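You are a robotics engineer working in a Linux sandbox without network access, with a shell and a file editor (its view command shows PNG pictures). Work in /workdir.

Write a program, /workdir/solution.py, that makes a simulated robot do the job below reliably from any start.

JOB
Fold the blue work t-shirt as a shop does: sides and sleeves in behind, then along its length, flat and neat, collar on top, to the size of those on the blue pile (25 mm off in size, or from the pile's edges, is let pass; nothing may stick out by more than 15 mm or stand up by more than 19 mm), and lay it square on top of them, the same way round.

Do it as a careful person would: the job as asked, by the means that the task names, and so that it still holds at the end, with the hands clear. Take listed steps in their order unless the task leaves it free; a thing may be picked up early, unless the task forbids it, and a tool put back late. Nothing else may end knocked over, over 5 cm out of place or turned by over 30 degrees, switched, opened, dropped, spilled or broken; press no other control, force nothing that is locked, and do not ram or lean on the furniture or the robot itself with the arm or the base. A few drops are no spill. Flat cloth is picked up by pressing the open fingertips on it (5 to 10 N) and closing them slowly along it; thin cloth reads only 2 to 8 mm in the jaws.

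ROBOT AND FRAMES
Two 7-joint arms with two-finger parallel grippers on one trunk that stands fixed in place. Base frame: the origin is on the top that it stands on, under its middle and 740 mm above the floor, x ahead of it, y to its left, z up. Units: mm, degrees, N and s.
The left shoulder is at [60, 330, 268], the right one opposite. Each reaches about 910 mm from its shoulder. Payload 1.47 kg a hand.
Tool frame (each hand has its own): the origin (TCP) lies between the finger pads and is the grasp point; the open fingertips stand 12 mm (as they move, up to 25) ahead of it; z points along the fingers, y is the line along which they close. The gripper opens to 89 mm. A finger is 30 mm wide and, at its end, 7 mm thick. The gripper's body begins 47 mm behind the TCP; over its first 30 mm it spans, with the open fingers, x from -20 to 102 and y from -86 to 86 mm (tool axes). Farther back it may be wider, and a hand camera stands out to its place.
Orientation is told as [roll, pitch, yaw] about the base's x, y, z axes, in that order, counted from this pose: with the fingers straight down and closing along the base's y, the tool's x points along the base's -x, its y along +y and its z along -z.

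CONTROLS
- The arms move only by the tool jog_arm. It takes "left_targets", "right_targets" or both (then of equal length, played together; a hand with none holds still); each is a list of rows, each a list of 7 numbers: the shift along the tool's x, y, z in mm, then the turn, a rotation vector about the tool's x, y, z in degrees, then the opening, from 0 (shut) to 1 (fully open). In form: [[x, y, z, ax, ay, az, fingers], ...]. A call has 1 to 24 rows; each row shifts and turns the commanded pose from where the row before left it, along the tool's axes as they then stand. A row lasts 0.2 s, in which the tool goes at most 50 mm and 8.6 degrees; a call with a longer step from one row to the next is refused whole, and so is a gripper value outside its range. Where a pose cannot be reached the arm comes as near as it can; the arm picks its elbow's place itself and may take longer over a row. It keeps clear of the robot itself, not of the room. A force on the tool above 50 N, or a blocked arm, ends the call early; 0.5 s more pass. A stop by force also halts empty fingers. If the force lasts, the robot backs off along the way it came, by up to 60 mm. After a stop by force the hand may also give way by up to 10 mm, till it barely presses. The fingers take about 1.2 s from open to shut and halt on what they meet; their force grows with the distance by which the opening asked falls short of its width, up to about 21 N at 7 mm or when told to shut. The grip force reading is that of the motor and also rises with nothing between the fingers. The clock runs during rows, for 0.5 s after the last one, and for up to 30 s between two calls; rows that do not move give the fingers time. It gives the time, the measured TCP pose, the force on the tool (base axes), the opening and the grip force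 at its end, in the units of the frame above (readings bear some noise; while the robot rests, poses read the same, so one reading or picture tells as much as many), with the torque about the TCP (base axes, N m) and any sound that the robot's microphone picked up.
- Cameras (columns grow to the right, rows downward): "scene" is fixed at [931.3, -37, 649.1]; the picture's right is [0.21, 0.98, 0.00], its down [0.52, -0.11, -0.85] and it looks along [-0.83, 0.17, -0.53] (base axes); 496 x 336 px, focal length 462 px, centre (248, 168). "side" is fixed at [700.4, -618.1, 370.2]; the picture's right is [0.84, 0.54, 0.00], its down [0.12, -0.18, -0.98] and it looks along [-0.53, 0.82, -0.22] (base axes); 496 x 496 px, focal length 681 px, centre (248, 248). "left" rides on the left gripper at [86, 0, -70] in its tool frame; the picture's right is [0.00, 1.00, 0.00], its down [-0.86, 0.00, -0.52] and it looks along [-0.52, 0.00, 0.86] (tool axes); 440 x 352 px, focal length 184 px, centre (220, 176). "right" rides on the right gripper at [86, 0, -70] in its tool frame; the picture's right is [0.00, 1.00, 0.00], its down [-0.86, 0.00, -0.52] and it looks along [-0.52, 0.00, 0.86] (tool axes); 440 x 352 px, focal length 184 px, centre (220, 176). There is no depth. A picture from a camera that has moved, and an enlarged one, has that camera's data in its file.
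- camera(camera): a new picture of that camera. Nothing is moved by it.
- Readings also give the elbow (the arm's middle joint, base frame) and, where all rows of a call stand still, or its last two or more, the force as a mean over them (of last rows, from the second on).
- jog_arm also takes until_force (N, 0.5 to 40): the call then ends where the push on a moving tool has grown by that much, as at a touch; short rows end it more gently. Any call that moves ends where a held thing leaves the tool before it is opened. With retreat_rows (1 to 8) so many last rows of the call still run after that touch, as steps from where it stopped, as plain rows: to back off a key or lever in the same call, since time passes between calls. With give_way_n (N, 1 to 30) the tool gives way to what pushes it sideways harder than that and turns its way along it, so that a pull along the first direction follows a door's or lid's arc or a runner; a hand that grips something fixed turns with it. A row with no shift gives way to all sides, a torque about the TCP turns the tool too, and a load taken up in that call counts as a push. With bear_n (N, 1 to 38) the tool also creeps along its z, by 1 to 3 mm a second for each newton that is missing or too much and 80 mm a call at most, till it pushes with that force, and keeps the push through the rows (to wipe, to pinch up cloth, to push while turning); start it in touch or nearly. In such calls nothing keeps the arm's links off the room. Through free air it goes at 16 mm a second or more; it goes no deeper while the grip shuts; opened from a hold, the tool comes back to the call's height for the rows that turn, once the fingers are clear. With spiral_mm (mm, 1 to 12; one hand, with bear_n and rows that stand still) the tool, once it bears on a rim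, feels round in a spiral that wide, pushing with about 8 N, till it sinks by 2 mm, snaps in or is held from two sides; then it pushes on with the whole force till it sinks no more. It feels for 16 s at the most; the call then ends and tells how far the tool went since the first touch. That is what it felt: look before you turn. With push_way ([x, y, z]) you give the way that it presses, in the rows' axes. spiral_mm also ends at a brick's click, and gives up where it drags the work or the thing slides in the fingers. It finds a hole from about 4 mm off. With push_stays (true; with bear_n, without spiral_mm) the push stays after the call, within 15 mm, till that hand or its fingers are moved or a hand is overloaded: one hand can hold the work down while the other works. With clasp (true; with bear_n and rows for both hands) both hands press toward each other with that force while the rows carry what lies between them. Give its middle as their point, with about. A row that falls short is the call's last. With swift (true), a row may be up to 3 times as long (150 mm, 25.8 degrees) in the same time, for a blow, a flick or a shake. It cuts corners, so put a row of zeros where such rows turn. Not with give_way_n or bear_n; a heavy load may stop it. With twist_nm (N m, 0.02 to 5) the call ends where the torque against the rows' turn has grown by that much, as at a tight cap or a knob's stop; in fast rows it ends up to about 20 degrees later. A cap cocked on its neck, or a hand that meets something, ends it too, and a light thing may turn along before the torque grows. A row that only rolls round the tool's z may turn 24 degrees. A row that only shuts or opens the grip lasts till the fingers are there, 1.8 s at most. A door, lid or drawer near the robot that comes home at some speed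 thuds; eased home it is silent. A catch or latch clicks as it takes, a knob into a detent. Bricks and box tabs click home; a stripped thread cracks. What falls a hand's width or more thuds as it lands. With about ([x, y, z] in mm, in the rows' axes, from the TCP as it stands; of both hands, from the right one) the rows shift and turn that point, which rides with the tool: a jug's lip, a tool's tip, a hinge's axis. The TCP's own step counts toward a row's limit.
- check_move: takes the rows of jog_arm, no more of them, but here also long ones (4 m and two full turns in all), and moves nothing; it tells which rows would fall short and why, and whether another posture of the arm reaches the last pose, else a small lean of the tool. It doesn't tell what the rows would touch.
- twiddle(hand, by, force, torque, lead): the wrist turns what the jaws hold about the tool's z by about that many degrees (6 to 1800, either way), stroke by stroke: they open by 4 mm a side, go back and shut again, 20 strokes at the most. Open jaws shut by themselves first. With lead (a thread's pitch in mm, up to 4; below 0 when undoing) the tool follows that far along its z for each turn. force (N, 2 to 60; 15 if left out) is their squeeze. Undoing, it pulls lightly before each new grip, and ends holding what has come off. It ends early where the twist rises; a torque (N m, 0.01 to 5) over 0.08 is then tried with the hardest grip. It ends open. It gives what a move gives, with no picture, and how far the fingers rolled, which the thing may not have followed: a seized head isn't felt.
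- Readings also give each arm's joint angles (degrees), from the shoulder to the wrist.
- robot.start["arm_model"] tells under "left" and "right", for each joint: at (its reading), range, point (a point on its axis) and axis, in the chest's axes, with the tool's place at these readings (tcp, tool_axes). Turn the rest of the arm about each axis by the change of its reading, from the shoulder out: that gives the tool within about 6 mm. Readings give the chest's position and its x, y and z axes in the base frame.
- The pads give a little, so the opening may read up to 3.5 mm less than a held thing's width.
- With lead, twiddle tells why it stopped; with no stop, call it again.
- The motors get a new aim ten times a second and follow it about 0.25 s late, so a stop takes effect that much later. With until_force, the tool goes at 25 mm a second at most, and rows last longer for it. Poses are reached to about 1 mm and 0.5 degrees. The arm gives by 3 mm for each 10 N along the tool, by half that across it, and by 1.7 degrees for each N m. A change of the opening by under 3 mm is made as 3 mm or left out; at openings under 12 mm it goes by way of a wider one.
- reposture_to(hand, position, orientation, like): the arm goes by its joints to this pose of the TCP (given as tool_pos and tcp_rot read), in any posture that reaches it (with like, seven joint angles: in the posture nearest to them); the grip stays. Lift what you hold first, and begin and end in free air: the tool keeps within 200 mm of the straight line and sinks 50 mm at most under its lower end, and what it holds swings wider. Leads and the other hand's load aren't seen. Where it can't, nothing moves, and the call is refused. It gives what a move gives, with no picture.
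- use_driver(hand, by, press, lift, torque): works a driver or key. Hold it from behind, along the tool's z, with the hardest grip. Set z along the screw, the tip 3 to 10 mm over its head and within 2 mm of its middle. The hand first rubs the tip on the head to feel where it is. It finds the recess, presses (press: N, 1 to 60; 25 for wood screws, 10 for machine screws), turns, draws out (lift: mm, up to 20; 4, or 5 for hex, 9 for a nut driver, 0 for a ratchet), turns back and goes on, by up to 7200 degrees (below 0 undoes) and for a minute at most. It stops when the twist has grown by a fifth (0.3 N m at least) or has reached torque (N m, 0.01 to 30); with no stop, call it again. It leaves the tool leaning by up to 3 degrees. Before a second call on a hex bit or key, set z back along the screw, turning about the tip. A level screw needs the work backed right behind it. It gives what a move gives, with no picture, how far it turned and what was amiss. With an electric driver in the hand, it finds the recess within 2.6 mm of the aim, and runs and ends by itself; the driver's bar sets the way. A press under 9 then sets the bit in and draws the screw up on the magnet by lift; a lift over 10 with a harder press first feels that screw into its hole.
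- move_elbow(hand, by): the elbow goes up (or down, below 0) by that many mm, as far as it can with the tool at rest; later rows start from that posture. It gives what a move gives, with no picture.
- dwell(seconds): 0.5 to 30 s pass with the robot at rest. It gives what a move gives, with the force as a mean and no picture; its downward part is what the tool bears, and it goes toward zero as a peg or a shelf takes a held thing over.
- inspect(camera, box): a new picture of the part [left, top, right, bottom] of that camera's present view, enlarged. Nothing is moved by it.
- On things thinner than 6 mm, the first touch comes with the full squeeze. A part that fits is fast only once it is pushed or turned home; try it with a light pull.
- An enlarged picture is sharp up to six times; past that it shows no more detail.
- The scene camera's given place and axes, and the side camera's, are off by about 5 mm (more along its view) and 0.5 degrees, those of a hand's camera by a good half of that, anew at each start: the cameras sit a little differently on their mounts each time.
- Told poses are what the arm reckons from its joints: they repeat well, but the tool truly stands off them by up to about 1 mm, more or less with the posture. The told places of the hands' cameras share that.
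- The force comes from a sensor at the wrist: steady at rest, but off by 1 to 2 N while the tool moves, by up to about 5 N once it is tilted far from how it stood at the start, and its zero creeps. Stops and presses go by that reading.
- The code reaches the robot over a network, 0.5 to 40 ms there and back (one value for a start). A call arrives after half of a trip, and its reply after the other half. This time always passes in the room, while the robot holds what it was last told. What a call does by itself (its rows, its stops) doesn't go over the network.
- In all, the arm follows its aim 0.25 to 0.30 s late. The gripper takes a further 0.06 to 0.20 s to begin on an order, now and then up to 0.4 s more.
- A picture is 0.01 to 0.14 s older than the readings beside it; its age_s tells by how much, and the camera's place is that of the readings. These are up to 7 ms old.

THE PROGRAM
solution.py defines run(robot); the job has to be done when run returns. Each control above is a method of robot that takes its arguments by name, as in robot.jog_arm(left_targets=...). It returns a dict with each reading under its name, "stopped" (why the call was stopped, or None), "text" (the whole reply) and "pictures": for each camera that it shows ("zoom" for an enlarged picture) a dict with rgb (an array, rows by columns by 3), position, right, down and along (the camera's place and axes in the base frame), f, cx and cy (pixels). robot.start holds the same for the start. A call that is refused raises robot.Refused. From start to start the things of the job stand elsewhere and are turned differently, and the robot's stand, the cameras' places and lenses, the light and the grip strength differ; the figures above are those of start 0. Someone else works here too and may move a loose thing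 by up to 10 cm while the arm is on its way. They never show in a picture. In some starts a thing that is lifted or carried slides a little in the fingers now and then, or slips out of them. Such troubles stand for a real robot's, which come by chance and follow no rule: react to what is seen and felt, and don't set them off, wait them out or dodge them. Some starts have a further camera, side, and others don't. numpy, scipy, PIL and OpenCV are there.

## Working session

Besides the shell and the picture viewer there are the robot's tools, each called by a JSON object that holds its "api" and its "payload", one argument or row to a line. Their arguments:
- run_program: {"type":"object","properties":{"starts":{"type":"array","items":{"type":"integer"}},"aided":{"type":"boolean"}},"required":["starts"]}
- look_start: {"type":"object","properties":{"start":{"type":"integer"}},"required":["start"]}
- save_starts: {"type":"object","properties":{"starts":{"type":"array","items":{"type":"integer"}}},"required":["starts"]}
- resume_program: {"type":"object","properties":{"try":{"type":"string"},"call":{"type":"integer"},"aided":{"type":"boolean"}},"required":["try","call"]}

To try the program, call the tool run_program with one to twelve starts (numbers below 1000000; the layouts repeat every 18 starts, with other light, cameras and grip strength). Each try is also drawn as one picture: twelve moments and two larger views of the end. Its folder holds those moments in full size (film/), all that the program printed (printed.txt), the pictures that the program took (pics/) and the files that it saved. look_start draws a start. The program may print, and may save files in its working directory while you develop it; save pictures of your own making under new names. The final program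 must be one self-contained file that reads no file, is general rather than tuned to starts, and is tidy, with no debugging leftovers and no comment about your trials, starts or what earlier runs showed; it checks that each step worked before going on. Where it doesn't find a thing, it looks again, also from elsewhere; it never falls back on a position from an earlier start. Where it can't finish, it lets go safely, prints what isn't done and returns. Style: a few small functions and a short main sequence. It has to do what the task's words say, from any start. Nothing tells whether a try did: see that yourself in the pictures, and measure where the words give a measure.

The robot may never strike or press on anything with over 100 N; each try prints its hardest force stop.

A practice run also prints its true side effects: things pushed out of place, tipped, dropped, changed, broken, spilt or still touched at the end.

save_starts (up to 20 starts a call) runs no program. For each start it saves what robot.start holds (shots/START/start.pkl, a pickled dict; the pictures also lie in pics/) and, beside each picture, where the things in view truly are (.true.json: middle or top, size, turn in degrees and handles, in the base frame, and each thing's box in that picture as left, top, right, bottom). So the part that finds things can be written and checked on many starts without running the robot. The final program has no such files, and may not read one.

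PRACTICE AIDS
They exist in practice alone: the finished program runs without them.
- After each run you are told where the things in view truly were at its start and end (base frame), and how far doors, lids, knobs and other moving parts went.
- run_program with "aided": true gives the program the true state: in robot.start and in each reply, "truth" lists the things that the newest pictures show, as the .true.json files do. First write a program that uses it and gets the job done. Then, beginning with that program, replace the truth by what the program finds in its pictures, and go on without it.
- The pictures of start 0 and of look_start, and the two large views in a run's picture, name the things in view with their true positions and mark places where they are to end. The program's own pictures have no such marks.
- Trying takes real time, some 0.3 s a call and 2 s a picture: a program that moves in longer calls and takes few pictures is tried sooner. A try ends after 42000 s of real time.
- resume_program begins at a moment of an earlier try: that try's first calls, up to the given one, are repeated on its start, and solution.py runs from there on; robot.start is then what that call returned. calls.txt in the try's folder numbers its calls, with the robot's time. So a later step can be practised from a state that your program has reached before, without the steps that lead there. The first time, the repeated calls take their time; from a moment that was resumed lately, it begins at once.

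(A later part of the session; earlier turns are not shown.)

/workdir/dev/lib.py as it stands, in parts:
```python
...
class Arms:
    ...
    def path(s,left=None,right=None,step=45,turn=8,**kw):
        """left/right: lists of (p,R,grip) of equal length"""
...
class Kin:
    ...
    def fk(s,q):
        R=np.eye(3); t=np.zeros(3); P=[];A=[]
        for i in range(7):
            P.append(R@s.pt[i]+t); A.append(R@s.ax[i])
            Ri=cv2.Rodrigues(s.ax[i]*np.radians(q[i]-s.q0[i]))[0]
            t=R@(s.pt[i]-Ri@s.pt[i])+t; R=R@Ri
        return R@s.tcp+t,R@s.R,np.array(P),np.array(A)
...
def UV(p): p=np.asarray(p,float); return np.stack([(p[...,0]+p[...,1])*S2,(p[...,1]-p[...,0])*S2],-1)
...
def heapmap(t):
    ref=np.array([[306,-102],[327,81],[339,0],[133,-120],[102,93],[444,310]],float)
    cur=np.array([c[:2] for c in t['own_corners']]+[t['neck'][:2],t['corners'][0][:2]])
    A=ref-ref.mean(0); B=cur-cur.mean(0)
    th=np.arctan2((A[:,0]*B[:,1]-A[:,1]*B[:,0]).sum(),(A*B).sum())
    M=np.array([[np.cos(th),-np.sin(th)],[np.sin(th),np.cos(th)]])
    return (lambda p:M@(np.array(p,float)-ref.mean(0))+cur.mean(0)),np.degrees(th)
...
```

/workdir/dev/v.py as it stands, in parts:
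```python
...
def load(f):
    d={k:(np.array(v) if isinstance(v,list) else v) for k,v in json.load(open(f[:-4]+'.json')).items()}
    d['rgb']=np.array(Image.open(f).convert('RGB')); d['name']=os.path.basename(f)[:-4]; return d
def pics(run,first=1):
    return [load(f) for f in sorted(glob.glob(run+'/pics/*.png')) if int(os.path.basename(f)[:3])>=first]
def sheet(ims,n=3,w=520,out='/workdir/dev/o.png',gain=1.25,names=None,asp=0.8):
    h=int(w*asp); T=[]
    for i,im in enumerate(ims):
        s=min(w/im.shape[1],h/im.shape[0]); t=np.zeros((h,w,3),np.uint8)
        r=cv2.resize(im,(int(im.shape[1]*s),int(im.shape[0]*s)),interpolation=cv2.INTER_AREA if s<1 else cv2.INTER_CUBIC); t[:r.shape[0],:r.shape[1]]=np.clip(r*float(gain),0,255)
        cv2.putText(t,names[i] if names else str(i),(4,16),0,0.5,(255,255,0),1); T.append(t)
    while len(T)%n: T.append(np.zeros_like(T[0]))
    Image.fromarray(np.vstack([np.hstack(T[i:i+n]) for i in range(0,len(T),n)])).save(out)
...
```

```bash
cd /workdir; ls; ls dev runs; cat dev/lib.py; cat dev/e1.py; cat dev/v.py
```

```text
dev
pics
runs
shots
solution.py
start0
dev:
e1.py
fitctl.py
lib.py
m_left.png
m_right.png
m_scene.png
mont.py
o.png
o2.png
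v.py

runs:
002_start2
003_start2
004_start2
005_start2
005_start7
005_start8
005_start9
006_start9
007_start0
007_start1
007_start13
007_start2
007_start3
007_start7
007_start8
007_start9
008_start9
import numpy as np, cv2, pickle
from scipy.spatial.transform import Rotation as Rot
from PIL import Image
DOWN=np.diag([-1.,1.,-1.])
HANDS=('left','right')
def ori(roll=0,pitch=0,yaw=0):
    return Rot.from_euler('xyz',[roll,pitch,yaw],degrees=True).as_matrix()@DOWN
def rpy(R):
    return Rot.from_matrix(R@DOWN).as_euler('xyz',degrees=True)
class Arms:
    def __init__(s,robot):
        s.r=robot; s.last=robot.start; s.grip={h:min(1,robot.start[h+'_gripper_width']/88.9) for h in HANDS}
        s.n=0
    def pose(s,h):
        return np.array(s.last[h+'_tool_pos'],float), ori(*s.last[h+'_tcp_rot'])
    def take(s,rep):
        s.n+=1
        if 'left_tool_pos' in rep: s.last=rep
        if rep.get('stopped'): print('STOP',rep['stopped'])
        return rep
    def path(s,left=None,right=None,step=45,turn=8,**kw):
        """left/right: lists of (p,R,grip) of equal length"""
        ways={h:w for h,w in (('left',left),('right',right)) if w}
        cur={h:(*s.pose(h),s.grip[h]) for h in ways}
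        rows={h:[] for h in ways}
        for i in range(len(next(iter(ways.values())))):
            n=1; seg={}
            for h,w in ways.items():
                p0,R0,g0=cur[h]; p,R,g=w[i]
                p=p0 if p is None else np.array(p,float); R=R0 if R is None else R; g=g0 if g is None else g
                rv=Rot.from_matrix(R0.T@R).as_rotvec(degrees=True)
                n=max(n,int(np.ceil(np.linalg.norm(p-p0)/step)),int(np.ceil(np.linalg.norm(rv)/turn)))
                seg[h]=(p0,R0,g0,p,R,g,rv)
            for h,(p0,R0,g0,p,R,g,rv) in seg.items():
                for k in range(n):
                    Rk=R0@Rot.from_rotvec(rv*k/n,degrees=True).as_matrix()
                    rows[h].append([*(Rk.T@(p-p0)/n),*(rv/n),g0+(g-g0)*(k+1)/n])
                cur[h]=(p,R,g)
        N=len(next(iter(rows.values())))
        for a in range(0,N,24):
            rep=s.take(s.r.jog_arm(**{h+'_targets':[[float(x) for x in r] for r in rows[h][a:a+24]] for h in rows},**kw))
            for h in rows: s.grip[h]=rows[h][a:a+24][-1][6]
            if rep.get('stopped'): break
        return rep
    def go(s,left=None,right=None,**kw):
        return s.path([left] if left else None,[right] if right else None,**kw)
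    def pic(s,cam):
        rep=s.take(s.r.camera(camera=cam)); return rep['pictures'][cam]
    def show(s,tag=''):
        l=s.last
        print(tag,'n',s.n,'t',l['time'],*[f"\n   {h}: {l[h+'_tool_pos']} {l[h+'_tcp_rot']} F{l[h+'_wrist_force']} w{l[h+'_gripper_width']} g{l[h+'_grasp_force']} q{l[h+'_joint angles']}" for h in HANDS])
def project(pic,P):
    d=np.asarray(P,float)-pic['position']
    z=d@pic['along']
    z=np.where(z<1,np.nan,z)
    return np.stack([pic['cx']+pic['f']*(d@pic['right'])/z,pic['cy']+pic['f']*(d@pic['down'])/z],-1)
def backproject(pic,uv,z=0):
    uv=np.asarray(uv,float)
    d=pic['along']+((uv[...,:1]-pic['cx'])*pic['right']+(uv[...,1:]-pic['cy'])*pic['down'])/pic['f']
    return pic['position']+d*((z-pic['position'][2])/d[...,2:])
def ortho(pic,z=0,x=(-500,1000),y=(-600,1100),res=2):
    """rows: x decreasing (ahead is up), cols: y decreasing (left is left)"""
    X,Y=np.meshgrid(np.arange(x[1],x[0],-res),np.arange(y[1],y[0],-res),indexing='ij')
    uv=np.nan_to_num(project(pic,np.stack([X,Y,np.full(X.shape,z)],-1)),nan=-99).astype(np.float32)-0.5
    return cv2.remap(pic['rgb'],uv[...,0],uv[...,1],cv2.INTER_CUBIC)
def grid(im,x=(-500,1000),y=(-600,1100),res=2,step=100):
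    im=im.copy()
    for v in range(int(np.ceil(x[0]/step))*step,x[1],step):
        r=int((x[1]-v)/res); im[r:r+1,::4]=(255,255,0); cv2.putText(im,str(v),(2,r-2),0,0.4,(255,255,0),1)
    for v in range(int(np.ceil(y[0]/step))*step,y[1],step):
        c=int((y[1]-v)/res); im[::4,c:c+1]=(255,255,0); cv2.putText(im,str(v),(c+2,12),0,0.4,(255,255,0),1)
    return im
class Kin:
    def __init__(s,start,h):
        m=start['arm_model'][h]; c=np.array(start['chest position'])
        s.q0=np.array(m['at']); s.lim=np.array(m['range']); s.pt=np.array(m['point'])+c; s.ax=np.array(m['axis']); s.ax/=np.linalg.norm(s.ax,axis=1)[:,None]
        s.tcp=np.array(m['tcp'])+c; s.R=np.array(m['tool_axes']).T
    def fk(s,q):
        R=np.eye(3); t=np.zeros(3); P=[];A=[]
        for i in range(7):
            P.append(R@s.pt[i]+t); A.append(R@s.ax[i])
            Ri=cv2.Rodrigues(s.ax[i]*np.radians(q[i]-s.q0[i]))[0]
            t=R@(s.pt[i]-Ri@s.pt[i])+t; R=R@Ri
        return R@s.tcp+t,R@s.R,np.array(P),np.array(A)
    def ik(s,p,R,q,it=60,margin=4):
        q=np.array(q,float)
        for k in range(it):
            pc,Rc,P,A=s.fk(q)
            e=np.r_[(p-pc)/250,cv2.Rodrigues(R@Rc.T)[0].ravel()]
            if np.linalg.norm(e)<2e-3: return q,True
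            J=np.vstack([np.cross(A,pc-P).T/250,A.T])
            free=np.ones(7)
            for _ in range(2):
                Jw=J*free
                d=np.degrees(Jw.T@np.linalg.solve(Jw@Jw.T+2e-3*np.eye(6),e))
                free=free*~(((q+d<s.lim[:,0]+margin)&(d<0))|((q+d>s.lim[:,1]-margin)&(d>0)))
            d*=min(1,20/max(1e-9,np.abs(d).max()))
            q=np.clip(q+d,s.lim[:,0]+margin,s.lim[:,1]-margin)
        return q,False
SH={'left':np.array([60.,330,268]),'right':np.array([60.,-330,268])}
def azim(h,p): d=np.array(p)-SH[h]; return np.degrees(np.arctan2(d[1],d[0]))
def aim(az,tilt=0,spin=0):
    return ori(0,tilt,az+180)@Rot.from_euler('z',spin,degrees=True).as_matrix()
def repost(a,h,p,R,like=None):
    k=Kin(a.r.start,h)
    if like is None:
        az=azim(h,p); like=[az*(-1 if h=='left' else 1),0,0,90,0,90,0]
    q,ok=k.ik(np.array(p,float),R,like,200)
    rep=a.take(a.r.reposture_to(hand=h,position=[float(x) for x in p],orientation=[float(x) for x in rpy(R)],like=[float(x) for x in q]))
    return rep
def zoom(a,cam,box):
    return a.take(a.r.inspect(camera=cam,box=[int(b) for b in box]))['pictures']['zoom']
def truth(a):
    for t in a.last.get('truth',[]) or []:
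        if 'work' in t['name']: return t
def rows(a,h,rs,**kw):
    rep=a.take(a.r.jog_arm(**{h+'_targets':[[float(x) for x in r] for r in rs]},**kw)); a.grip[h]=rs[-1][6]; return rep
def pinch(a,h,xy,R,op=0.5,z=45,f=7,verbose=False):
    a.go(**{h:([xy[0],xy[1],110],R,op)})
    a.go(**{h:([xy[0],xy[1],z],R,op)})
    rows(a,h,[[0,0,0,0,0,0,op]]*6,bear_n=f)
    if verbose: a.show('pressed'); print(a.last['text'][-600:])
    rows(a,h,[[0,0,0,0,0,0,g] for g in np.linspace(op,0,11)[1:]]+[[0,0,0,0,0,0,0]]*2,bear_n=f)
    if verbose: a.show('closed'); print(a.last['text'][-600:])
def lookat(pos,target,up=(0,0,1)):
    """tool pose whose camera is at pos and looks at target, with picture-up = up"""
    al=np.array(target,float)-pos; al/=np.linalg.norm(al)
    r=np.cross(al,up); r/=np.linalg.norm(r); d=np.cross(al,r)
    C=np.array([[0,1,0],[-0.857,0,-0.516],[-0.516,0,0.857]]).T
    R=np.array([r,d,al]).T@C.T
    R=Rot.from_matrix(R).as_matrix()
    return np.array(pos)-R@[86,0,-70],R
S2=2**-0.5
def W(u,v,z=0): return np.array([(u-v)*S2,(u+v)*S2,z])
def UV(p): p=np.asarray(p,float); return np.stack([(p[...,0]+p[...,1])*S2,(p[...,1]-p[...,0])*S2],-1)
def hold(az,lean_az=0,lean=0):
    """fingers down, tool x toward azimuth az; then fingers leaned toward lean_az"""
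    t=np.radians(lean_az)
    return Rot.from_rotvec(np.array([np.sin(t),-np.cos(t),0])*lean,degrees=True).as_matrix()@ori(0,0,az+180)
def heapmap(t):
    ref=np.array([[306,-102],[327,81],[339,0],[133,-120],[102,93],[444,310]],float)
    cur=np.array([c[:2] for c in t['own_corners']]+[t['neck'][:2],t['corners'][0][:2]])
    A=ref-ref.mean(0); B=cur-cur.mean(0)
    th=np.arctan2((A[:,0]*B[:,1]-A[:,1]*B[:,0]).sum(),(A*B).sum())
    M=np.array([[np.cos(th),-np.sin(th)],[np.sin(th),np.cos(th)]])
    return (lambda p:M@(np.array(p,float)-ref.mean(0))+cur.mean(0)),np.degrees(th)
def pinch(a,h,xy,R,op=0.42,z=33,f=7,above=100):
    a.path(**{h:[([xy[0],xy[1],above],R,op),([xy[0],xy[1],z],R,op)]})
    rows(a,h,[[0,0,0,0,0,0,op]]+[[0,0,0,0,0,0,g] for g in np.linspace(op,0,7)[1:]],bear_n=f)
    print('pinch',h,a.last['time'],a.last[h+'_tool_pos'],a.last[h+'_gripper_width'],a.last[h+'_wrist_force'])
def tr(a,tag=''):
    t=truth(a)
    if t: print(tag,'T uv',[[*np.round(UV(c)).astype(int).tolist(),int(c[2])] for c in t['own_corners']+[t['neck']]],'top',t['top_z'],'open',t['lies_open'])
def brief(a,tag=''):
    l=a.last
    print(tag,'t',l['time'],*[f"| {h[0]} {np.round(UV(l[h+'_tool_pos'])).astype(int).tolist()} z{l[h+'_tool_pos'][2]:.0f} F{l[h+'_wrist_force']} w{l[h+'_gripper_width']}" for h in HANDS],*[k for k in l if 'reach' in k])
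def ortho_uv(pic,z=0,u=(-200,1000),v=(-450,450),res=2):
    U,V=np.meshgrid(np.arange(u[0],u[1],res),np.arange(v[1],v[0],-res))
    uv=np.nan_to_num(project(pic,np.stack([(U-V)*S2,(U+V)*S2,np.full(U.shape,z)],-1)),nan=-99).astype(np.float32)-0.5
    return cv2.remap(pic['rgb'],uv[...,0],uv[...,1],cv2.INTER_CUBIC)
def grid_uv(im,u=(-200,1000),v=(-450,450),res=2,step=100):
    im=im.copy()
    for t in range(int(np.ceil(v[0]/step))*step,v[1],step):
        r=int((v[1]-t)/res); im[r:r+1,::4]=(255,255,0); cv2.putText(im,str(t),(2,r-2),0,0.4,(255,255,0),1)
    for t in range(int(np.ceil(u[0]/step))*step,u[1],step):
        c=int((t-u[0])/res); im[::4,c:c+1]=(255,255,0); cv2.putText(im,str(t),(c+2,12),0,0.4,(255,255,0),1)
    return im
def chk(a,h,way):
    p0,R0=a.pose(h); rs=[]
    for p,R,g in way:
        rs.append([float(x) for x in (*(R0.T@(p-p0)),*Rot.from_matrix(R0.T@R).as_rotvec(degrees=True),g)]); p0,R0=p,R
    return a.r.check_move(**{h+'_targets':rs})
def pinch(a,h,xy,R,op=0.40,z=31,f=7,above=100,n=3):
    a.path(**{h:[([xy[0],xy[1],above],R,op),([xy[0],xy[1],z],R,op)]}); t=a.last['time']
    rows(a,h,[[0,0,0,0,0,0,op]]+[[0,0,0,0,0,0,g] for g in np.linspace(op,0,n+1)[1:]],bear_n=f)
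    print('pinch',h,round(a.last['time']-t,1),'s z',a.last[h+'_tool_pos'][2],'w',a.last[h+'_gripper_width'])
def work(rep): return [x for x in rep['truth'] if 'work' in x['name']][0]
def run(robot):
    a=Arms(robot); log=[]
    repost(a,'right',W(30,-480,300),hold(20))
    repost(a,'left',W(500,-200,300),hold(-20))
    def walk(h,p,R):
        p0,R0=a.pose(h); rv=Rot.from_matrix(R0.T@R).as_rotvec(degrees=True)
        n=int(max(np.linalg.norm(p-p0)/44,np.linalg.norm(rv)/7.9)//3+1)
        for k in range(1,n+1):
            q0=a.last[h+'_joint angles']
            r=a.go(**{h:(p0+(p-p0)*k/n,R0@Rot.from_rotvec(rv*k/n,degrees=True).as_matrix(),0.3)})
            log.append((h,q0,a.last[h+'_joint angles'],a.last[h+'_elbow'],a.last['time'],r['stopped']))
    walk('left',W(500,-200,300),hold(-110)); walk('left',W(500,-200,300),hold(70))
    walk('left',W(500,-200,300),hold(-20))
    walk('left',W(550,-440,450),hold(-20,-45,40)); walk('left',W(560,-200,150),hold(-20)); walk('left',W(540,100,150),hold(-10))
    walk('left',W(540,100,150),hold(120)); walk('left',W(500,-250,200),hold(30)); walk('left',W(50,-200,200),hold(0)); walk('left',W(300,-250,250),hold(-45))
    for i in range(3):
        q0=a.last['left_joint angles']; rows(a,'left',[[0,0,0,0,0,0,.3]]*8); log.append(('left',q0,a.last['left_joint angles'],a.last['left_elbow'],a.last['time'],'still'))
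    walk('left',W(500,-200,300),hold(-20))
    walk('right',W(20,-440,450),hold(45,-45,40)); walk('right',W(0,-280,120),hold(45)); walk('right',W(-90,-80,120),hold(45)); walk('right',W(220,-50,150),hold(-30)); walk('right',W(450,-200,300),hold(45,45,40))
    pickle.dump(log,open('log.pkl','wb'))
import sys,glob,json,os; sys.path.insert(0,'/workdir/dev')
from lib import *
def runs(): return sorted(glob.glob('/workdir/runs/*'),key=lambda s:int(s.split('/')[-1].split('_')[0]))
def last(): return runs()[-1]
def rd(n): return [r for r in runs() if int(r.split('/')[-1].split('_')[0])==int(n)][0]
def load(f):
    d={k:(np.array(v) if isinstance(v,list) else v) for k,v in json.load(open(f[:-4]+'.json')).items()}
    d['rgb']=np.array(Image.open(f).convert('RGB')); d['name']=os.path.basename(f)[:-4]; return d
def pics(run,first=1):
    return [load(f) for f in sorted(glob.glob(run+'/pics/*.png')) if int(os.path.basename(f)[:3])>=first]
def sheet(ims,n=3,w=520,out='/workdir/dev/o.png',gain=1.25,names=None,asp=0.8):
    h=int(w*asp); T=[]
    for i,im in enumerate(ims):
        s=min(w/im.shape[1],h/im.shape[0]); t=np.zeros((h,w,3),np.uint8)
        r=cv2.resize(im,(int(im.shape[1]*s),int(im.shape[0]*s)),interpolation=cv2.INTER_AREA if s<1 else cv2.INTER_CUBIC); t[:r.shape[0],:r.shape[1]]=np.clip(r*float(gain),0,255)
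        cv2.putText(t,names[i] if names else str(i),(4,16),0,0.5,(255,255,0),1); T.append(t)
    while len(T)%n: T.append(np.zeros_like(T[0]))
    Image.fromarray(np.vstack([np.hstack(T[i:i+n]) for i in range(0,len(T),n)])).save(out)
if __name__=='__main__':
    n=int(sys.argv[1]) if len(sys.argv)>1 else 3; w=int(sys.argv[2]) if len(sys.argv)>2 else 440
    p=pics(rd(sys.argv[3]) if len(sys.argv)>3 else last())
    sheet([q['rgb'] for q in p],n,w,names=[q['name'] for q in p])
```

View /workdir/start0/pics/000_scene.png

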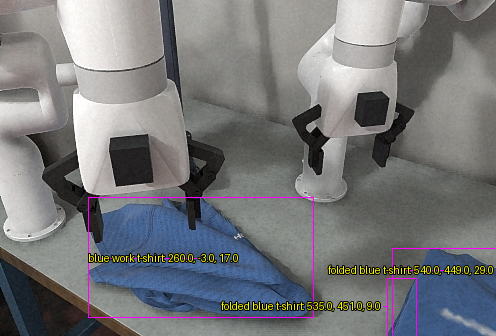

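```bash
cd /workdir; ls runs/007_start2 runs/007_start2/pics runs/007_start2/film; cat runs/007_start2/printed.txt; cat runs/007_start2/calls.txt; cat shots/2/pics/000_scene.true.json 2>/dev/null | head -80; ls shots/2 shots/2/pics
```

```text
runs/007_start2:
calls.txt
film
film.png
pics
printed.txt
solution.py

runs/007_start2/film:
00_0s.png
01_8s.png
02_13s.png
03_16s.png
04_22s.png
05_26s.png
06_31s.png
07_33s.png
08_34s.png
09_37s.png
10_42s.png
11_42s.png

runs/007_start2/pics:
000_left.json
000_left.png
000_right.json
000_right.png
000_scene.json
000_scene.png
000_side.json
000_side.png
007_left.json
007_left.png
009_scene.json
009_scene.png
013_right.json
013_right.png
016_scene.json
016_scene.png
018_scene.json
018_scene.png
019_left.json
019_left.png
021_scene.json
021_scene.png
023_scene.json
023_scene.png
025_scene.json
025_scene.png
029_left.json
029_left.png
030_scene.json
030_scene.png
variant 22 490 0 3
pinch left 3.4 s z 27.3 w 3.2
 T uv [[145, -289, 3], [288, -174, 6], [240, -240, 1], [219, -40, 198], [137, -6, 6]] top 202.0 open 0.24
hem moved [1. 0.]
pinch right 3.4 s z 27.8 w 3.6
 t 23.9 | l [380, -202] z380 F[0.1, 0.3, -1.1] w3.2 | r [60, -301] z296 F[0.2, 0.5, -0.2] w3.6
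 t 26.0 | l [510, -439] z450 F[0.9, 0.4, -2.1] w3.2 | r [19, -440] z451 F[0.5, 0.8, 0.9] w3.6
 T uv [[-5, -456, 429], [-54, -547, -15], [329, -431, -138], [533, -443, 429], [451, -426, 93]] top 443.0 open 0.13
STOP stopped in row 3 (left hand): the force on the tool changed by as much as was asked; the commanded pose now lies on the row's line, as far along as the tool got
 t 30.7 | l [600, -441] z449 F[-1.7, -2.0, -2.0] w3.2 | r [21, -439] z450 F[2.8, 2.9, 0.6] w3.6
 T uv [[-1, -455, 429], [-2, -469, -28], [414, -453, -200], [624, -445, 429], [587, -438, 93]] top 442.0 open 0.09
span 579.1230439207197
 t 32.5 | l [573, -400] z200 F[-1.6, -1.7, -1.0] w3.2 | r [0, -400] z200 F[1.9, 2.1, -0.3] w3.6
 T uv [[-23, -406, 175], [-31, -407, -286], [393, -385, -462], [596, -395, 179], [568, -380, -166]] top 187.0 open 0.08
 t 34.4 | l [558, -219] z90 F[-1.1, -2.3, -0.5] w3.2 | r [-10, -280] z91 F[2.4, 1.6, -1.0] w3.2
 T uv [[-33, -279, 65], [-14, -397, -351], [412, -401, -497], [581, -209, 71], [595, -371, -186]] top 77.0 open 0.29
STOP stopped in row 8 (left hand): the arm was blocked (forearm on something outside); the commanded pose is now the measured one
 t 36.9 | l [487, 42] z52 F[-0.6, -1.8, 0.2] w3.2 | r [-65, -93] z52 F[0.8, 1.5, -0.5] w3.2
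 T uv [[-87, -93, 27], [-40, -383, -144], [432, -394, -248], [508, 56, 32], [584, -279, 2]] top 39.0 open 0.68
STOP stopped in row 2 (left hand): the arm was blocked (forearm on something outside); the commanded pose is now the measured one
STOP stopped in row 2 (left hand): the arm was blocked (forearm on something outside); the commanded pose is now the measured one
 t 41.8 | l [486, 40] z66 F[-0.2, 0.0, -0.2] w52.8 | r [-65, -102] z64 F[-0.4, 0.0, -0.6] w52.1
 T uv [[-35, -42, 23], [-42, -378, -134], [435, -388, -269], [506, 66, 14], [597, -298, 2]] top 24.0 open 0.68
636.3143105506897
1 3.4 s reposture_to
2 7.8 s reposture_to
3 9.5 s jog_arm
4 12.9 s jog_arm
5 12.9 s camera
6 16.4 s jog_arm
7 16.4 s camera
8 18.2 s jog_arm
9 21.6 s jog_arm
10 21.6 s camera
11 23.9 s jog_arm
12 26.0 s jog_arm
13 26.0 s camera
14 30.7 s jog_arm
15 30.7 s camera
16 30.7 s camera
17 32.5 s jog_arm
18 32.5 s camera
19 34.4 s jog_arm
20 34.5 s camera
21 36.9 s jog_arm
22 36.9 s camera
23 38.5 s jog_arm
24 40.2 s jog_arm
25 41.8 s jog_arm
26 41.8 s camera
27 41.9 s camera
{"time_s": 0.0, "things": [{"name": "blue work t-shirt", "centre": [302.0, 102.0, 17.0], "corners": [[444.0, 310.0, 35.0], [90.0, 121.0, 3.0], [151.0, -140.0, 3.0], [418.0, 58.0, 10.0]], "top_z": 65.0, "own_corners": [[306.0, -102.0, 2.0], [327.0, 81.0, 6.0], [339.0, 0.0, 1.0], [133.0, -120.0, 3.0]], "lies_open": 0.29, "neck": [102.0, 93.0, 6.0], "box": [91, 177, 294, 320]}, {"name": "folded blue t-shirt", "centre": [636.0, 474.0, 29.0], "size": [286.0, 372.0, 20.0], "yaw": 47.0, "tilt": 0, "foot_top_z": [20.0, 39.0], "box": [356, 308, 433, 336]}, {"name": "folded blue t-shirt", "centre": [628.0, 473.0, 9.0], "size": [286.0, 372.0, 20.0], "yaw": 45.0, "tilt": 0, "foot_top_z": [-4.0, 22.0]}]}shots/2:
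pics
start.pkl

shots/2/pics:
000_left.json
000_left.png
000_left.true.json
000_right.json
000_right.png
000_right.true.json
000_scene.json
000_scene.png
000_scene.true.json
000_side.json
000_side.png
000_side.true.json
```

View /workdir/runs/007_start9/film.png

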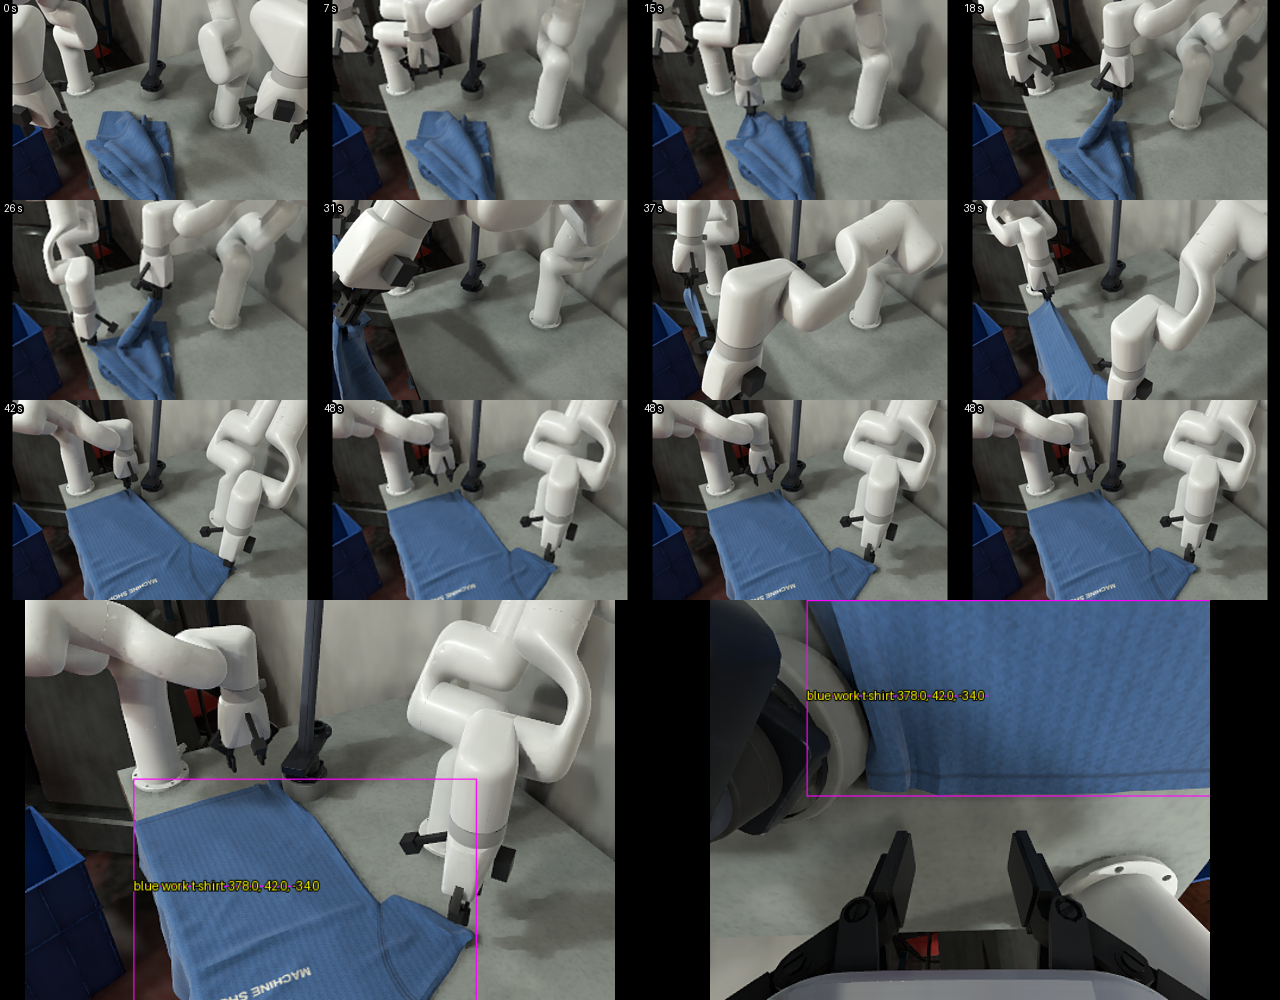

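```bash
cd /workdir; sed -n '/^def run/,$p' runs/007_start9/solution.py; cat runs/007_start9/printed.txt; python3 - <<'E'
import json,glob,numpy as np
for s in range(18):
    T={}
    for f in glob.glob(f'shots/{s}/pics/*.true.json'):
        for t in json.load(open(f))['things']:
            T[(t['name'],tuple(t['centre']))]=t
    o=[]
    for k,t in T.items():
        c=t['centre']; u=(c[0]+c[1])/2**.5; v=(c[1]-c[0])/2**.5
        o.append(f"{t['name'][:6]} uv({u:.0f},{v:.0f},{c[2]:.0f}) {t.get('yaw','')}")
    print(s,' | '.join(sorted(o)))
E
```

```text
def run(robot):
    import time; t0=time.time()
    a=Arms(robot); t=work(robot.start)
    M,th=heapmap(t); cx=(int(t['centre'][0]),int(t['centre'][1]))
    along,span,dz,n={(302,102):(22,490,0,3),(365,66):(22,490,70,2),(322,77):(50,460,0,3),(328,87):(80,430,0,2),
       (260,-3):(22,490,0,2),(319,78):(50,460,70,1),(309,124):(22,490,-50,1),(286,141):(80,430,70,3)}[cx]
    print('variant',along,span,dz,n)
    sl=M(np.array([138,-125])+along*np.array([.93,.37])+24*np.array([-.37,.93]))
    repost(a,'right',W(30,-420,300),hold(20))
    repost(a,'left',[*sl,200],hold(35+th))
    pinch(a,'left',sl,hold(35+th),n=n)
    a.pic('left')
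    hem=M([308,-75]); s=UV(sl)
    a.path(left=[(W(s[0]+20,s[1]+20,120),hold(30+th),0),(W(s[0]+190,s[1]+110,220),hold(-20),0)],right=[(None,None,None),(W(60,-350,200),hold(100+th),0.4)])
    a.pic('scene'); tr(a)
    t=truth(a); c=np.array(t['own_corners'][0][:2]); print('hem moved',c-M([306,-102])); hem=hem+c-M([306,-102])
    pinch(a,'right',hem,hold(100+th),n=n)
    a.pic('right')
    L=lambda lean:hold(-110,-45,lean); R=lambda lean:hold(45,-45,lean)
    a.go(left=(W(380,-200,380),hold(-80,-45,15),0),right=(W(60,-300,300),hold(60,-45,15),0)); brief(a)
    a.go(left=(W(20+span,-440,450+dz/2),L(40),0),right=(W(20,-440,450-dz/2),R(40),0)); brief(a)
    a.pic('scene'); tr(a)
    a.go(left=(W(20+span+110,-440,450+dz/2),L(40),0),until_force=3.5); brief(a)
    a.pic('scene'); a.pic('left'); tr(a)
    d=np.linalg.norm(a.pose('left')[0]-a.pose('right')[0])-8; print('span',d+8)
    def both(u,v,z,dv,dz,lean,laz=-110):
        du=np.sqrt(d*d-dv*dv-dz*dz)
        a.go(left=(W(u+du,v+dv,z+dz),hold(laz,-45,lean),0),right=(W(u,v,z),R(lean),0)); brief(a); a.pic('scene'); tr(a)
    both(0,-400,200,0,dz,15)
    both(-10,-280,90,60,dz/3,0)
    both(-75,-60,45,150,0,0,-100)
    a.go(left=(None,None,0.5),right=(None,None,0.5))
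    pl,pr=a.pose('left')[0],a.pose('right')[0]
    a.go(left=(pl+[0,0,150],None,0.5),right=(pr+[0,0,150],None,0.5))
    a.go(left=(W(330,-130,480),aim(-45,31),1),right=(W(-20,-420,300),aim(20,20),1)); brief(a)
    a.pic('left'); a.pic('scene'); tr(a); print(time.time()-t0)
variant 22 490 70 2
pinch left 6.5 s z 27.7 w 5.2
 T uv [[143, -337, 3], [302, -244, 6], [244, -302, 1], [237, -76, 199], [177, -55, 6]] top 202.0 open 0.23
hem moved [0.36192383 0.2485623 ]
pinch right 6.6 s z 27.7 w 6.5
 t 28.7 | l [380, -200] z380 F[0.1, -0.2, -1.2] w3.1 | r [59, -301] z296 F[0.1, 0.2, -0.4] w4.0
 t 30.8 | l [509, -441] z485 F[-0.6, -1.1, -2.2] w3.1 | r [20, -441] z416 F[0.1, 0.6, -0.4] w3.6
 T uv [[-5, -457, 395], [-20, -526, -39], [353, -431, -105], [531, -445, 464], [547, -473, 128]] top 477.0 open 0.15
STOP stopped in row 3 (left hand): the force on the tool changed by as much as was asked; the commanded pose now lies on the row's line, as far along as the tool got
 t 35.2 | l [594, -441] z484 F[-2.5, -3.3, -2.8] w3.1 | r [22, -440] z416 F[2.5, 2.8, 0.2] w3.6
 T uv [[-2, -456, 395], [35, -462, -51], [444, -482, -184], [616, -445, 463], [603, -460, 129]] top 475.0 open 0.1
span 575.7260285934622
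 t 36.8 | l [563, -400] z270 F[-1.4, -2.3, -1.3] w3.1 | r [0, -401] z200 F[1.8, 1.6, -0.1] w3.6
 T uv [[-25, -407, 173], [8, -397, -275], [426, -411, -412], [585, -395, 249], [581, -389, -93]] top 256.0 open 0.1
 t 38.9 | l [554, -220] z114 F[-1.0, -2.3, -1.1] w3.1 | r [-11, -280] z90 F[2.0, 1.7, -0.1] w3.6
 T uv [[-35, -279, 62], [-13, -384, -344], [414, -422, -487], [576, -209, 95], [592, -370, -172]] top 98.0 open 0.28
STOP stopped in row 8 (left hand): the arm was blocked (forearm on something outside); the commanded pose is now the measured one
 t 42.0 | l [483, 42] z55 F[-0.8, -1.9, -0.1] w3.1 | r [-64, -93] z53 F[1.0, 1.4, 0.1] w3.6
 T uv [[-88, -93, 24], [-53, -383, -139], [431, -392, -251], [503, 55, 36], [583, -279, 2]] top 39.0 open 0.68
STOP stopped in row 2 (left hand): the arm was blocked (forearm on something outside); the commanded pose is now the measured one
STOP stopped in row 3 (left hand): the arm was blocked (forearm on something outside); the commanded pose is now the measured one
 t 47.6 | l [479, 48] z102 F[0.4, -0.1, 0.0] w56.9 | r [-63, -109] z79 F[-0.1, -0.1, 0.1] w56.4
 T uv [[-44, -47, 2], [-53, -375, -132], [433, -387, -267], [501, 61, 19], [594, -294, 2]] top 23.0 open 0.68
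870.6321287155151
0 blue w uv(182,-186,17)  | folded uv(697,-59,9) 42.0 | folded uv(699,-64,29) 45.0
1 blue w uv(281,-170,17)  | folded uv(757,-81,9) 51.0 | folded uv(771,-83,29) 54.0
2 blue w uv(286,-141,17)  | folded uv(779,-110,9) 45.0 | folded uv(785,-115,29) 47.0
3 blue w uv(306,-131,17) 
4 blue w uv(260,-129,17)  | folded uv(707,-93,9) 45.0 | folded uv(713,-97,29) 48.0
5 blue w uv(281,-148,17)  | folded uv(782,-30,9) 34.0 | folded uv(784,-33,29) 36.0
6 blue w uv(296,-126,17)  | folded uv(794,-86,29) 63.0
7 blue w uv(282,-173,17)  | folded uv(785,-112,29) 39.0 | folded uv(786,-107,9) 37.0
8 blue w uv(293,-170,17)  | folded uv(782,-102,9) 41.0 | folded uv(783,-107,29) 44.0
9 blue w uv(305,-211,17)  | folded uv(792,-132,9) 48.0 | folded uv(801,-135,29) 50.0
10 blue w uv(288,-112,17)  | folded uv(774,-100,9) 34.0 | folded uv(776,-104,29) 36.0
11 blue w uv(293,-153,17)  | folded uv(769,-88,29) 39.0 | folded uv(771,-83,9) 36.0
12 blue w uv(293,-110,17) 
13 blue w uv(302,-103,17)  | folded uv(793,-40,9) 41.0 | folded uv(794,-46,29) 43.0
14 blue w uv(289,-166,17)  | folded uv(770,-90,9) 45.0 | folded uv(776,-94,29) 47.0
15 blue w uv(293,-160,17)  | folded uv(773,-49,9) 43.0 | folded uv(776,-54,29) 46.0
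16 blue w uv(216,-177,17)  | folded uv(684,-64,9) 58.0 | folded uv(690,-65,29) 61.0
17 blue w uv(306,-138,17)  | folded uv(767,-31,9) 43.0 | folded uv(769,-37,29) 45.0
```

```bash
cd /workdir; python3 - <<'E'
import sys; sys.path.insert(0,'dev')
from lib import *
import json,glob
for s in range(18):
    t=None
    for f in glob.glob(f'shots/{s}/pics/*.true.json'):
        for x in json.load(open(f))['things']:
            if 'work' in x['name']: t=x
    M,th=heapmap(t)
    st=pickle.load(open(f'shots/{s}/start.pkl','rb'))
    print(s,'th %.0f'%th,'tip',np.round(UV(t['own_corners'][3])),'hem',np.round(UV(t['own_corners'][0])),'apex',np.round(UV(M([444,310]))),'neck',np.round(UV(t['neck'])),'L',np.round(UV(st['left_tool_pos'])),st['left_tool_pos'][2],'R',np.round(UV(st['right_tool_pos'])),st['right_tool_pos'][2])
st=pickle.load(open('shots/0/start.pkl','rb'))
print(st.keys()); 
k=Kin(st,'left'); print(k.lim); 
np.set_printoptions(precision=1,suppress=True)
for q in ([0,0,0,0,0,0,0],[0,0,0,90,0,90,0]):
    p,R,P,A=k.fk(np.array(q,float)); print(p,R,P,A,sep='\n')
k=Kin(st,'right'); print(k.lim); p,R,P,A=k.fk(np.array([0,0,0,90,0,90,0.])); print(p,R,P,A,sep='\n')
E
```

```text
0 th -8 tip [ -98. -187.] hem [  22. -313.] apex [ 432. -172.] neck [ 52. -33.] L [ 444. -130.] 302.8 R [ 334. -424.] 343.3
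1 th 1 tip [   5. -214.] hem [ 143. -321.] apex [ 526. -117.] neck [129. -38.] L [640.  25.] 267.8 R [ 255. -297.] 327.5
2 th 0 tip [   9. -179.] hem [ 144. -288.] apex [533. -95.] neck [138.  -6.] L [622.  23.] 354.0 R [ 321. -334.] 330.6
3 th -17 tip [ 30. -88.] hem [ 128. -231.] apex [ 555. -156.] neck [202.  42.] L [461. -36.] 349.8 R [ 326. -328.] 251.5
4 th -9 tip [ -19. -124.] hem [  98. -253.] apex [ 511. -121.] neck [134.  28.] L [456. -76.] 327.8 R [ 253. -298.] 283.5
5 th -17 tip [   6. -105.] hem [ 103. -249.] apex [ 531. -175.] neck [178.  24.] L [587. -62.] 299.7 R [ 315. -340.] 332.0
6 th -4 tip [  16. -142.] hem [ 143. -262.] apex [545. -98.] neck [158.  21.] L [460. -53.] 317.7 R [ 331. -323.] 302.0
7 th -10 tip [   3. -161.] hem [ 117. -293.] apex [ 534. -170.] neck [160. -14.] L [591.  24.] 271.0 R [ 332. -324.] 288.5
8 th -10 tip [  15. -159.] hem [ 128. -291.] apex [ 545. -168.] neck [171. -11.] L [641. -10.] 251.1 R [ 338. -316.] 315.4
9 th -8 tip [  25. -209.] hem [ 143. -337.] apex [ 555. -200.] neck [176. -56.] L [594.  28.] 296.1 R [ 342. -446.] 271.0
10 th -11 tip [  9. -95.] hem [ 121. -230.] apex [ 539. -113.] neck [168.  49.] L [554. -46.] 256.9 R [ 334. -321.] 354.3
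11 th -7 tip [  14. -156.] hem [ 134. -281.] apex [ 544. -138.] neck [163.   0.] L [659.  -5.] 339.7 R [ 321. -334.] 352.7
12 th -8 tip [  13. -111.] hem [ 132. -237.] apex [543. -96.] neck [163.  44.] L [462. -30.] 344.2 R [ 312. -342.] 349.0
13 th -1 tip [  25. -135.] hem [ 157. -247.] apex [550. -62.] neck [156.  35.] L [571.  29.] 291.3 R [ 307. -347.] 275.6
14 th -3 tip [  11. -187.] hem [ 139. -305.] apex [ 538. -133.] neck [148. -23.] L [599. -71.] 305.2 R [ 318. -336.] 281.5
15 th -5 tip [  13. -175.] hem [ 139. -295.] apex [ 542. -134.] neck [156. -13.] L [595.  15.] 252.7 R [ 254. -298.] 288.3
16 th -7 tip [ -64. -181.] hem [  57. -307.] apex [ 466. -162.] neck [ 85. -25.] L [458. -70.] 355.2 R [ 287. -411.] 345.2
17 th -13 tip [  28. -110.] hem [ 134. -248.] apex [ 557. -149.] neck [192.  28.] L [616. -48.] 302.7 R [ 312. -342.] 310.6
dict_keys(['stopped', 'text', 'time', 'left_tool_pos', 'left_tcp_rot', 'left_wrist_force', 'left_wrist_torque', 'left_gripper_width', 'left_grasp_force', 'left_joint angles', 'left_elbow', 'right_tool_pos', 'right_tcp_rot', 'right_wrist_force', 'right_wrist_torque', 'right_gripper_width', 'right_grasp_force', 'right_joint angles', 'right_elbow', 'chest position', 'chest axes', 'pictures', 'arm_model'])
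[[-175.  175.]
 [-116.  118.]
 [-175.  175.]
 [  -3.  181.]
 [-175.  175.]
 [ -95.  178.]
 [-175.  175.]]
[ -41.2  330.  1150.3]
[[-1.  0. -0.]
 [-0. -1.  0.]
 [-0.  0.  1.]]
[[  59.9  330.   268. ]
 [  59.9  330.   268. ]
 [  59.9  330.   561. ]
 [ 112.4  330.   561. ]
 [  34.8  330.   903.5]
 [  34.8  330.   903.5]
 [ -41.1  330.  1000.5]]
[[ 0.  0. -1.]
 [ 0.  1.  0.]
 [ 0. -0. -1.]
 [ 0.  1. -0.]
 [ 0. -0. -1.]
 [-0.  1. -0.]
 [ 0. -0. -1.]]
[530.9 330.  391.8]
[[ 1.  0.  0.]
 [ 0. -1.  0.]
 [ 0. -0. -1.]]
[[ 59.9 330.  268. ]
 [ 59.9 330.  268. ]
 [ 59.9 330.  561. ]
 [112.4 330.  561. ]
 [454.9 330.  638.6]
 [454.9 330.  638.6]
 [530.9 330.  541.6]]
[[ 0.  0. -1.]
 [ 0.  1.  0.]
 [ 0. -0. -1.]
 [ 0.  1. -0.]
 [-1.  0. -0.]
 [-0.  1.  0.]
 [-0. -0.  1.]]
[[-175.  175.]
 [-116.  118.]
 [-175.  175.]
 [  -3.  181.]
 [-175.  175.]
 [ -95.  178.]
 [-175.  175.]]
[ 530.8 -329.9  391.8]
[[ 1.  0.  0.]
 [ 0. -1.  0.]
 [ 0. -0. -1.]]
[[  59.9 -330.   268. ]
 [  59.9 -330.   268. ]
 [  59.9 -330.   561. ]
 [ 112.5 -330.   561. ]
 [ 454.9 -329.9  638.6]
 [ 454.9 -329.9  638.6]
 [ 530.9 -329.9  541.6]]
[[ 0.  0.  1.]
 [ 0.  1.  0.]
 [ 0.  0.  1.]
 [-0.  1.  0.]
 [ 1.  0.  0.]
 [-0.  1. -0.]
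 [ 0.  0. -1.]]
```

```bash
cd /workdir; python3 - <<'E'
import sys; sys.path.insert(0,'dev')
from v import *
P=pics('runs/002_start2')+pics('runs/003_start2')
print([(p['name'],np.round(UV(p['position'])),round(p['position'][2]),p['rgb'].shape) for p in P])
sheet([q['rgb'] for q in P],4,400,names=[q['name'] for q in P])
E
```

```text
[('002_left', array([554.,  49.]), 618, (352, 440, 3)), ('003_right', array([ 191., -322.]), 593, (352, 440, 3)), ('004_scene', array([ 776., -448.]), 811, (336, 496, 3)), ('005_side', array([1426.,  -97.]), 634, (496, 496, 3)), ('007_left', array([552.,  74.]), 629, (352, 440, 3)), ('008_right', array([ 193., -320.]), 590, (352, 440, 3)), ('010_left', array([566.,  56.]), 617, (352, 440, 3)), ('011_right', array([ 192., -304.]), 560, (352, 440, 3)), ('012_zoom', array([ 192., -304.]), 560, (352, 440, 3)), ('004_right', array([ 319., -132.]), 554, (352, 440, 3)), ('006_right', array([ 319., -132.]), 354, (352, 440, 3)), ('007_zoom', array([ 319., -132.]), 354, (352, 440, 3)), ('008_zoom', array([ 319., -132.]), 354, (352, 440, 3)), ('009_zoom', array([ 319., -132.]), 354, (352, 440, 3)), ('010_zoom', array([ 319., -132.]), 354, (352, 440, 3)), ('012_left', array([ 789., -110.]), 405, (352, 440, 3)), ('013_zoom', array([ 789., -110.]), 405, (352, 440, 3)), ('016_left', array([525., -58.]), 710, (352, 440, 3))]
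```

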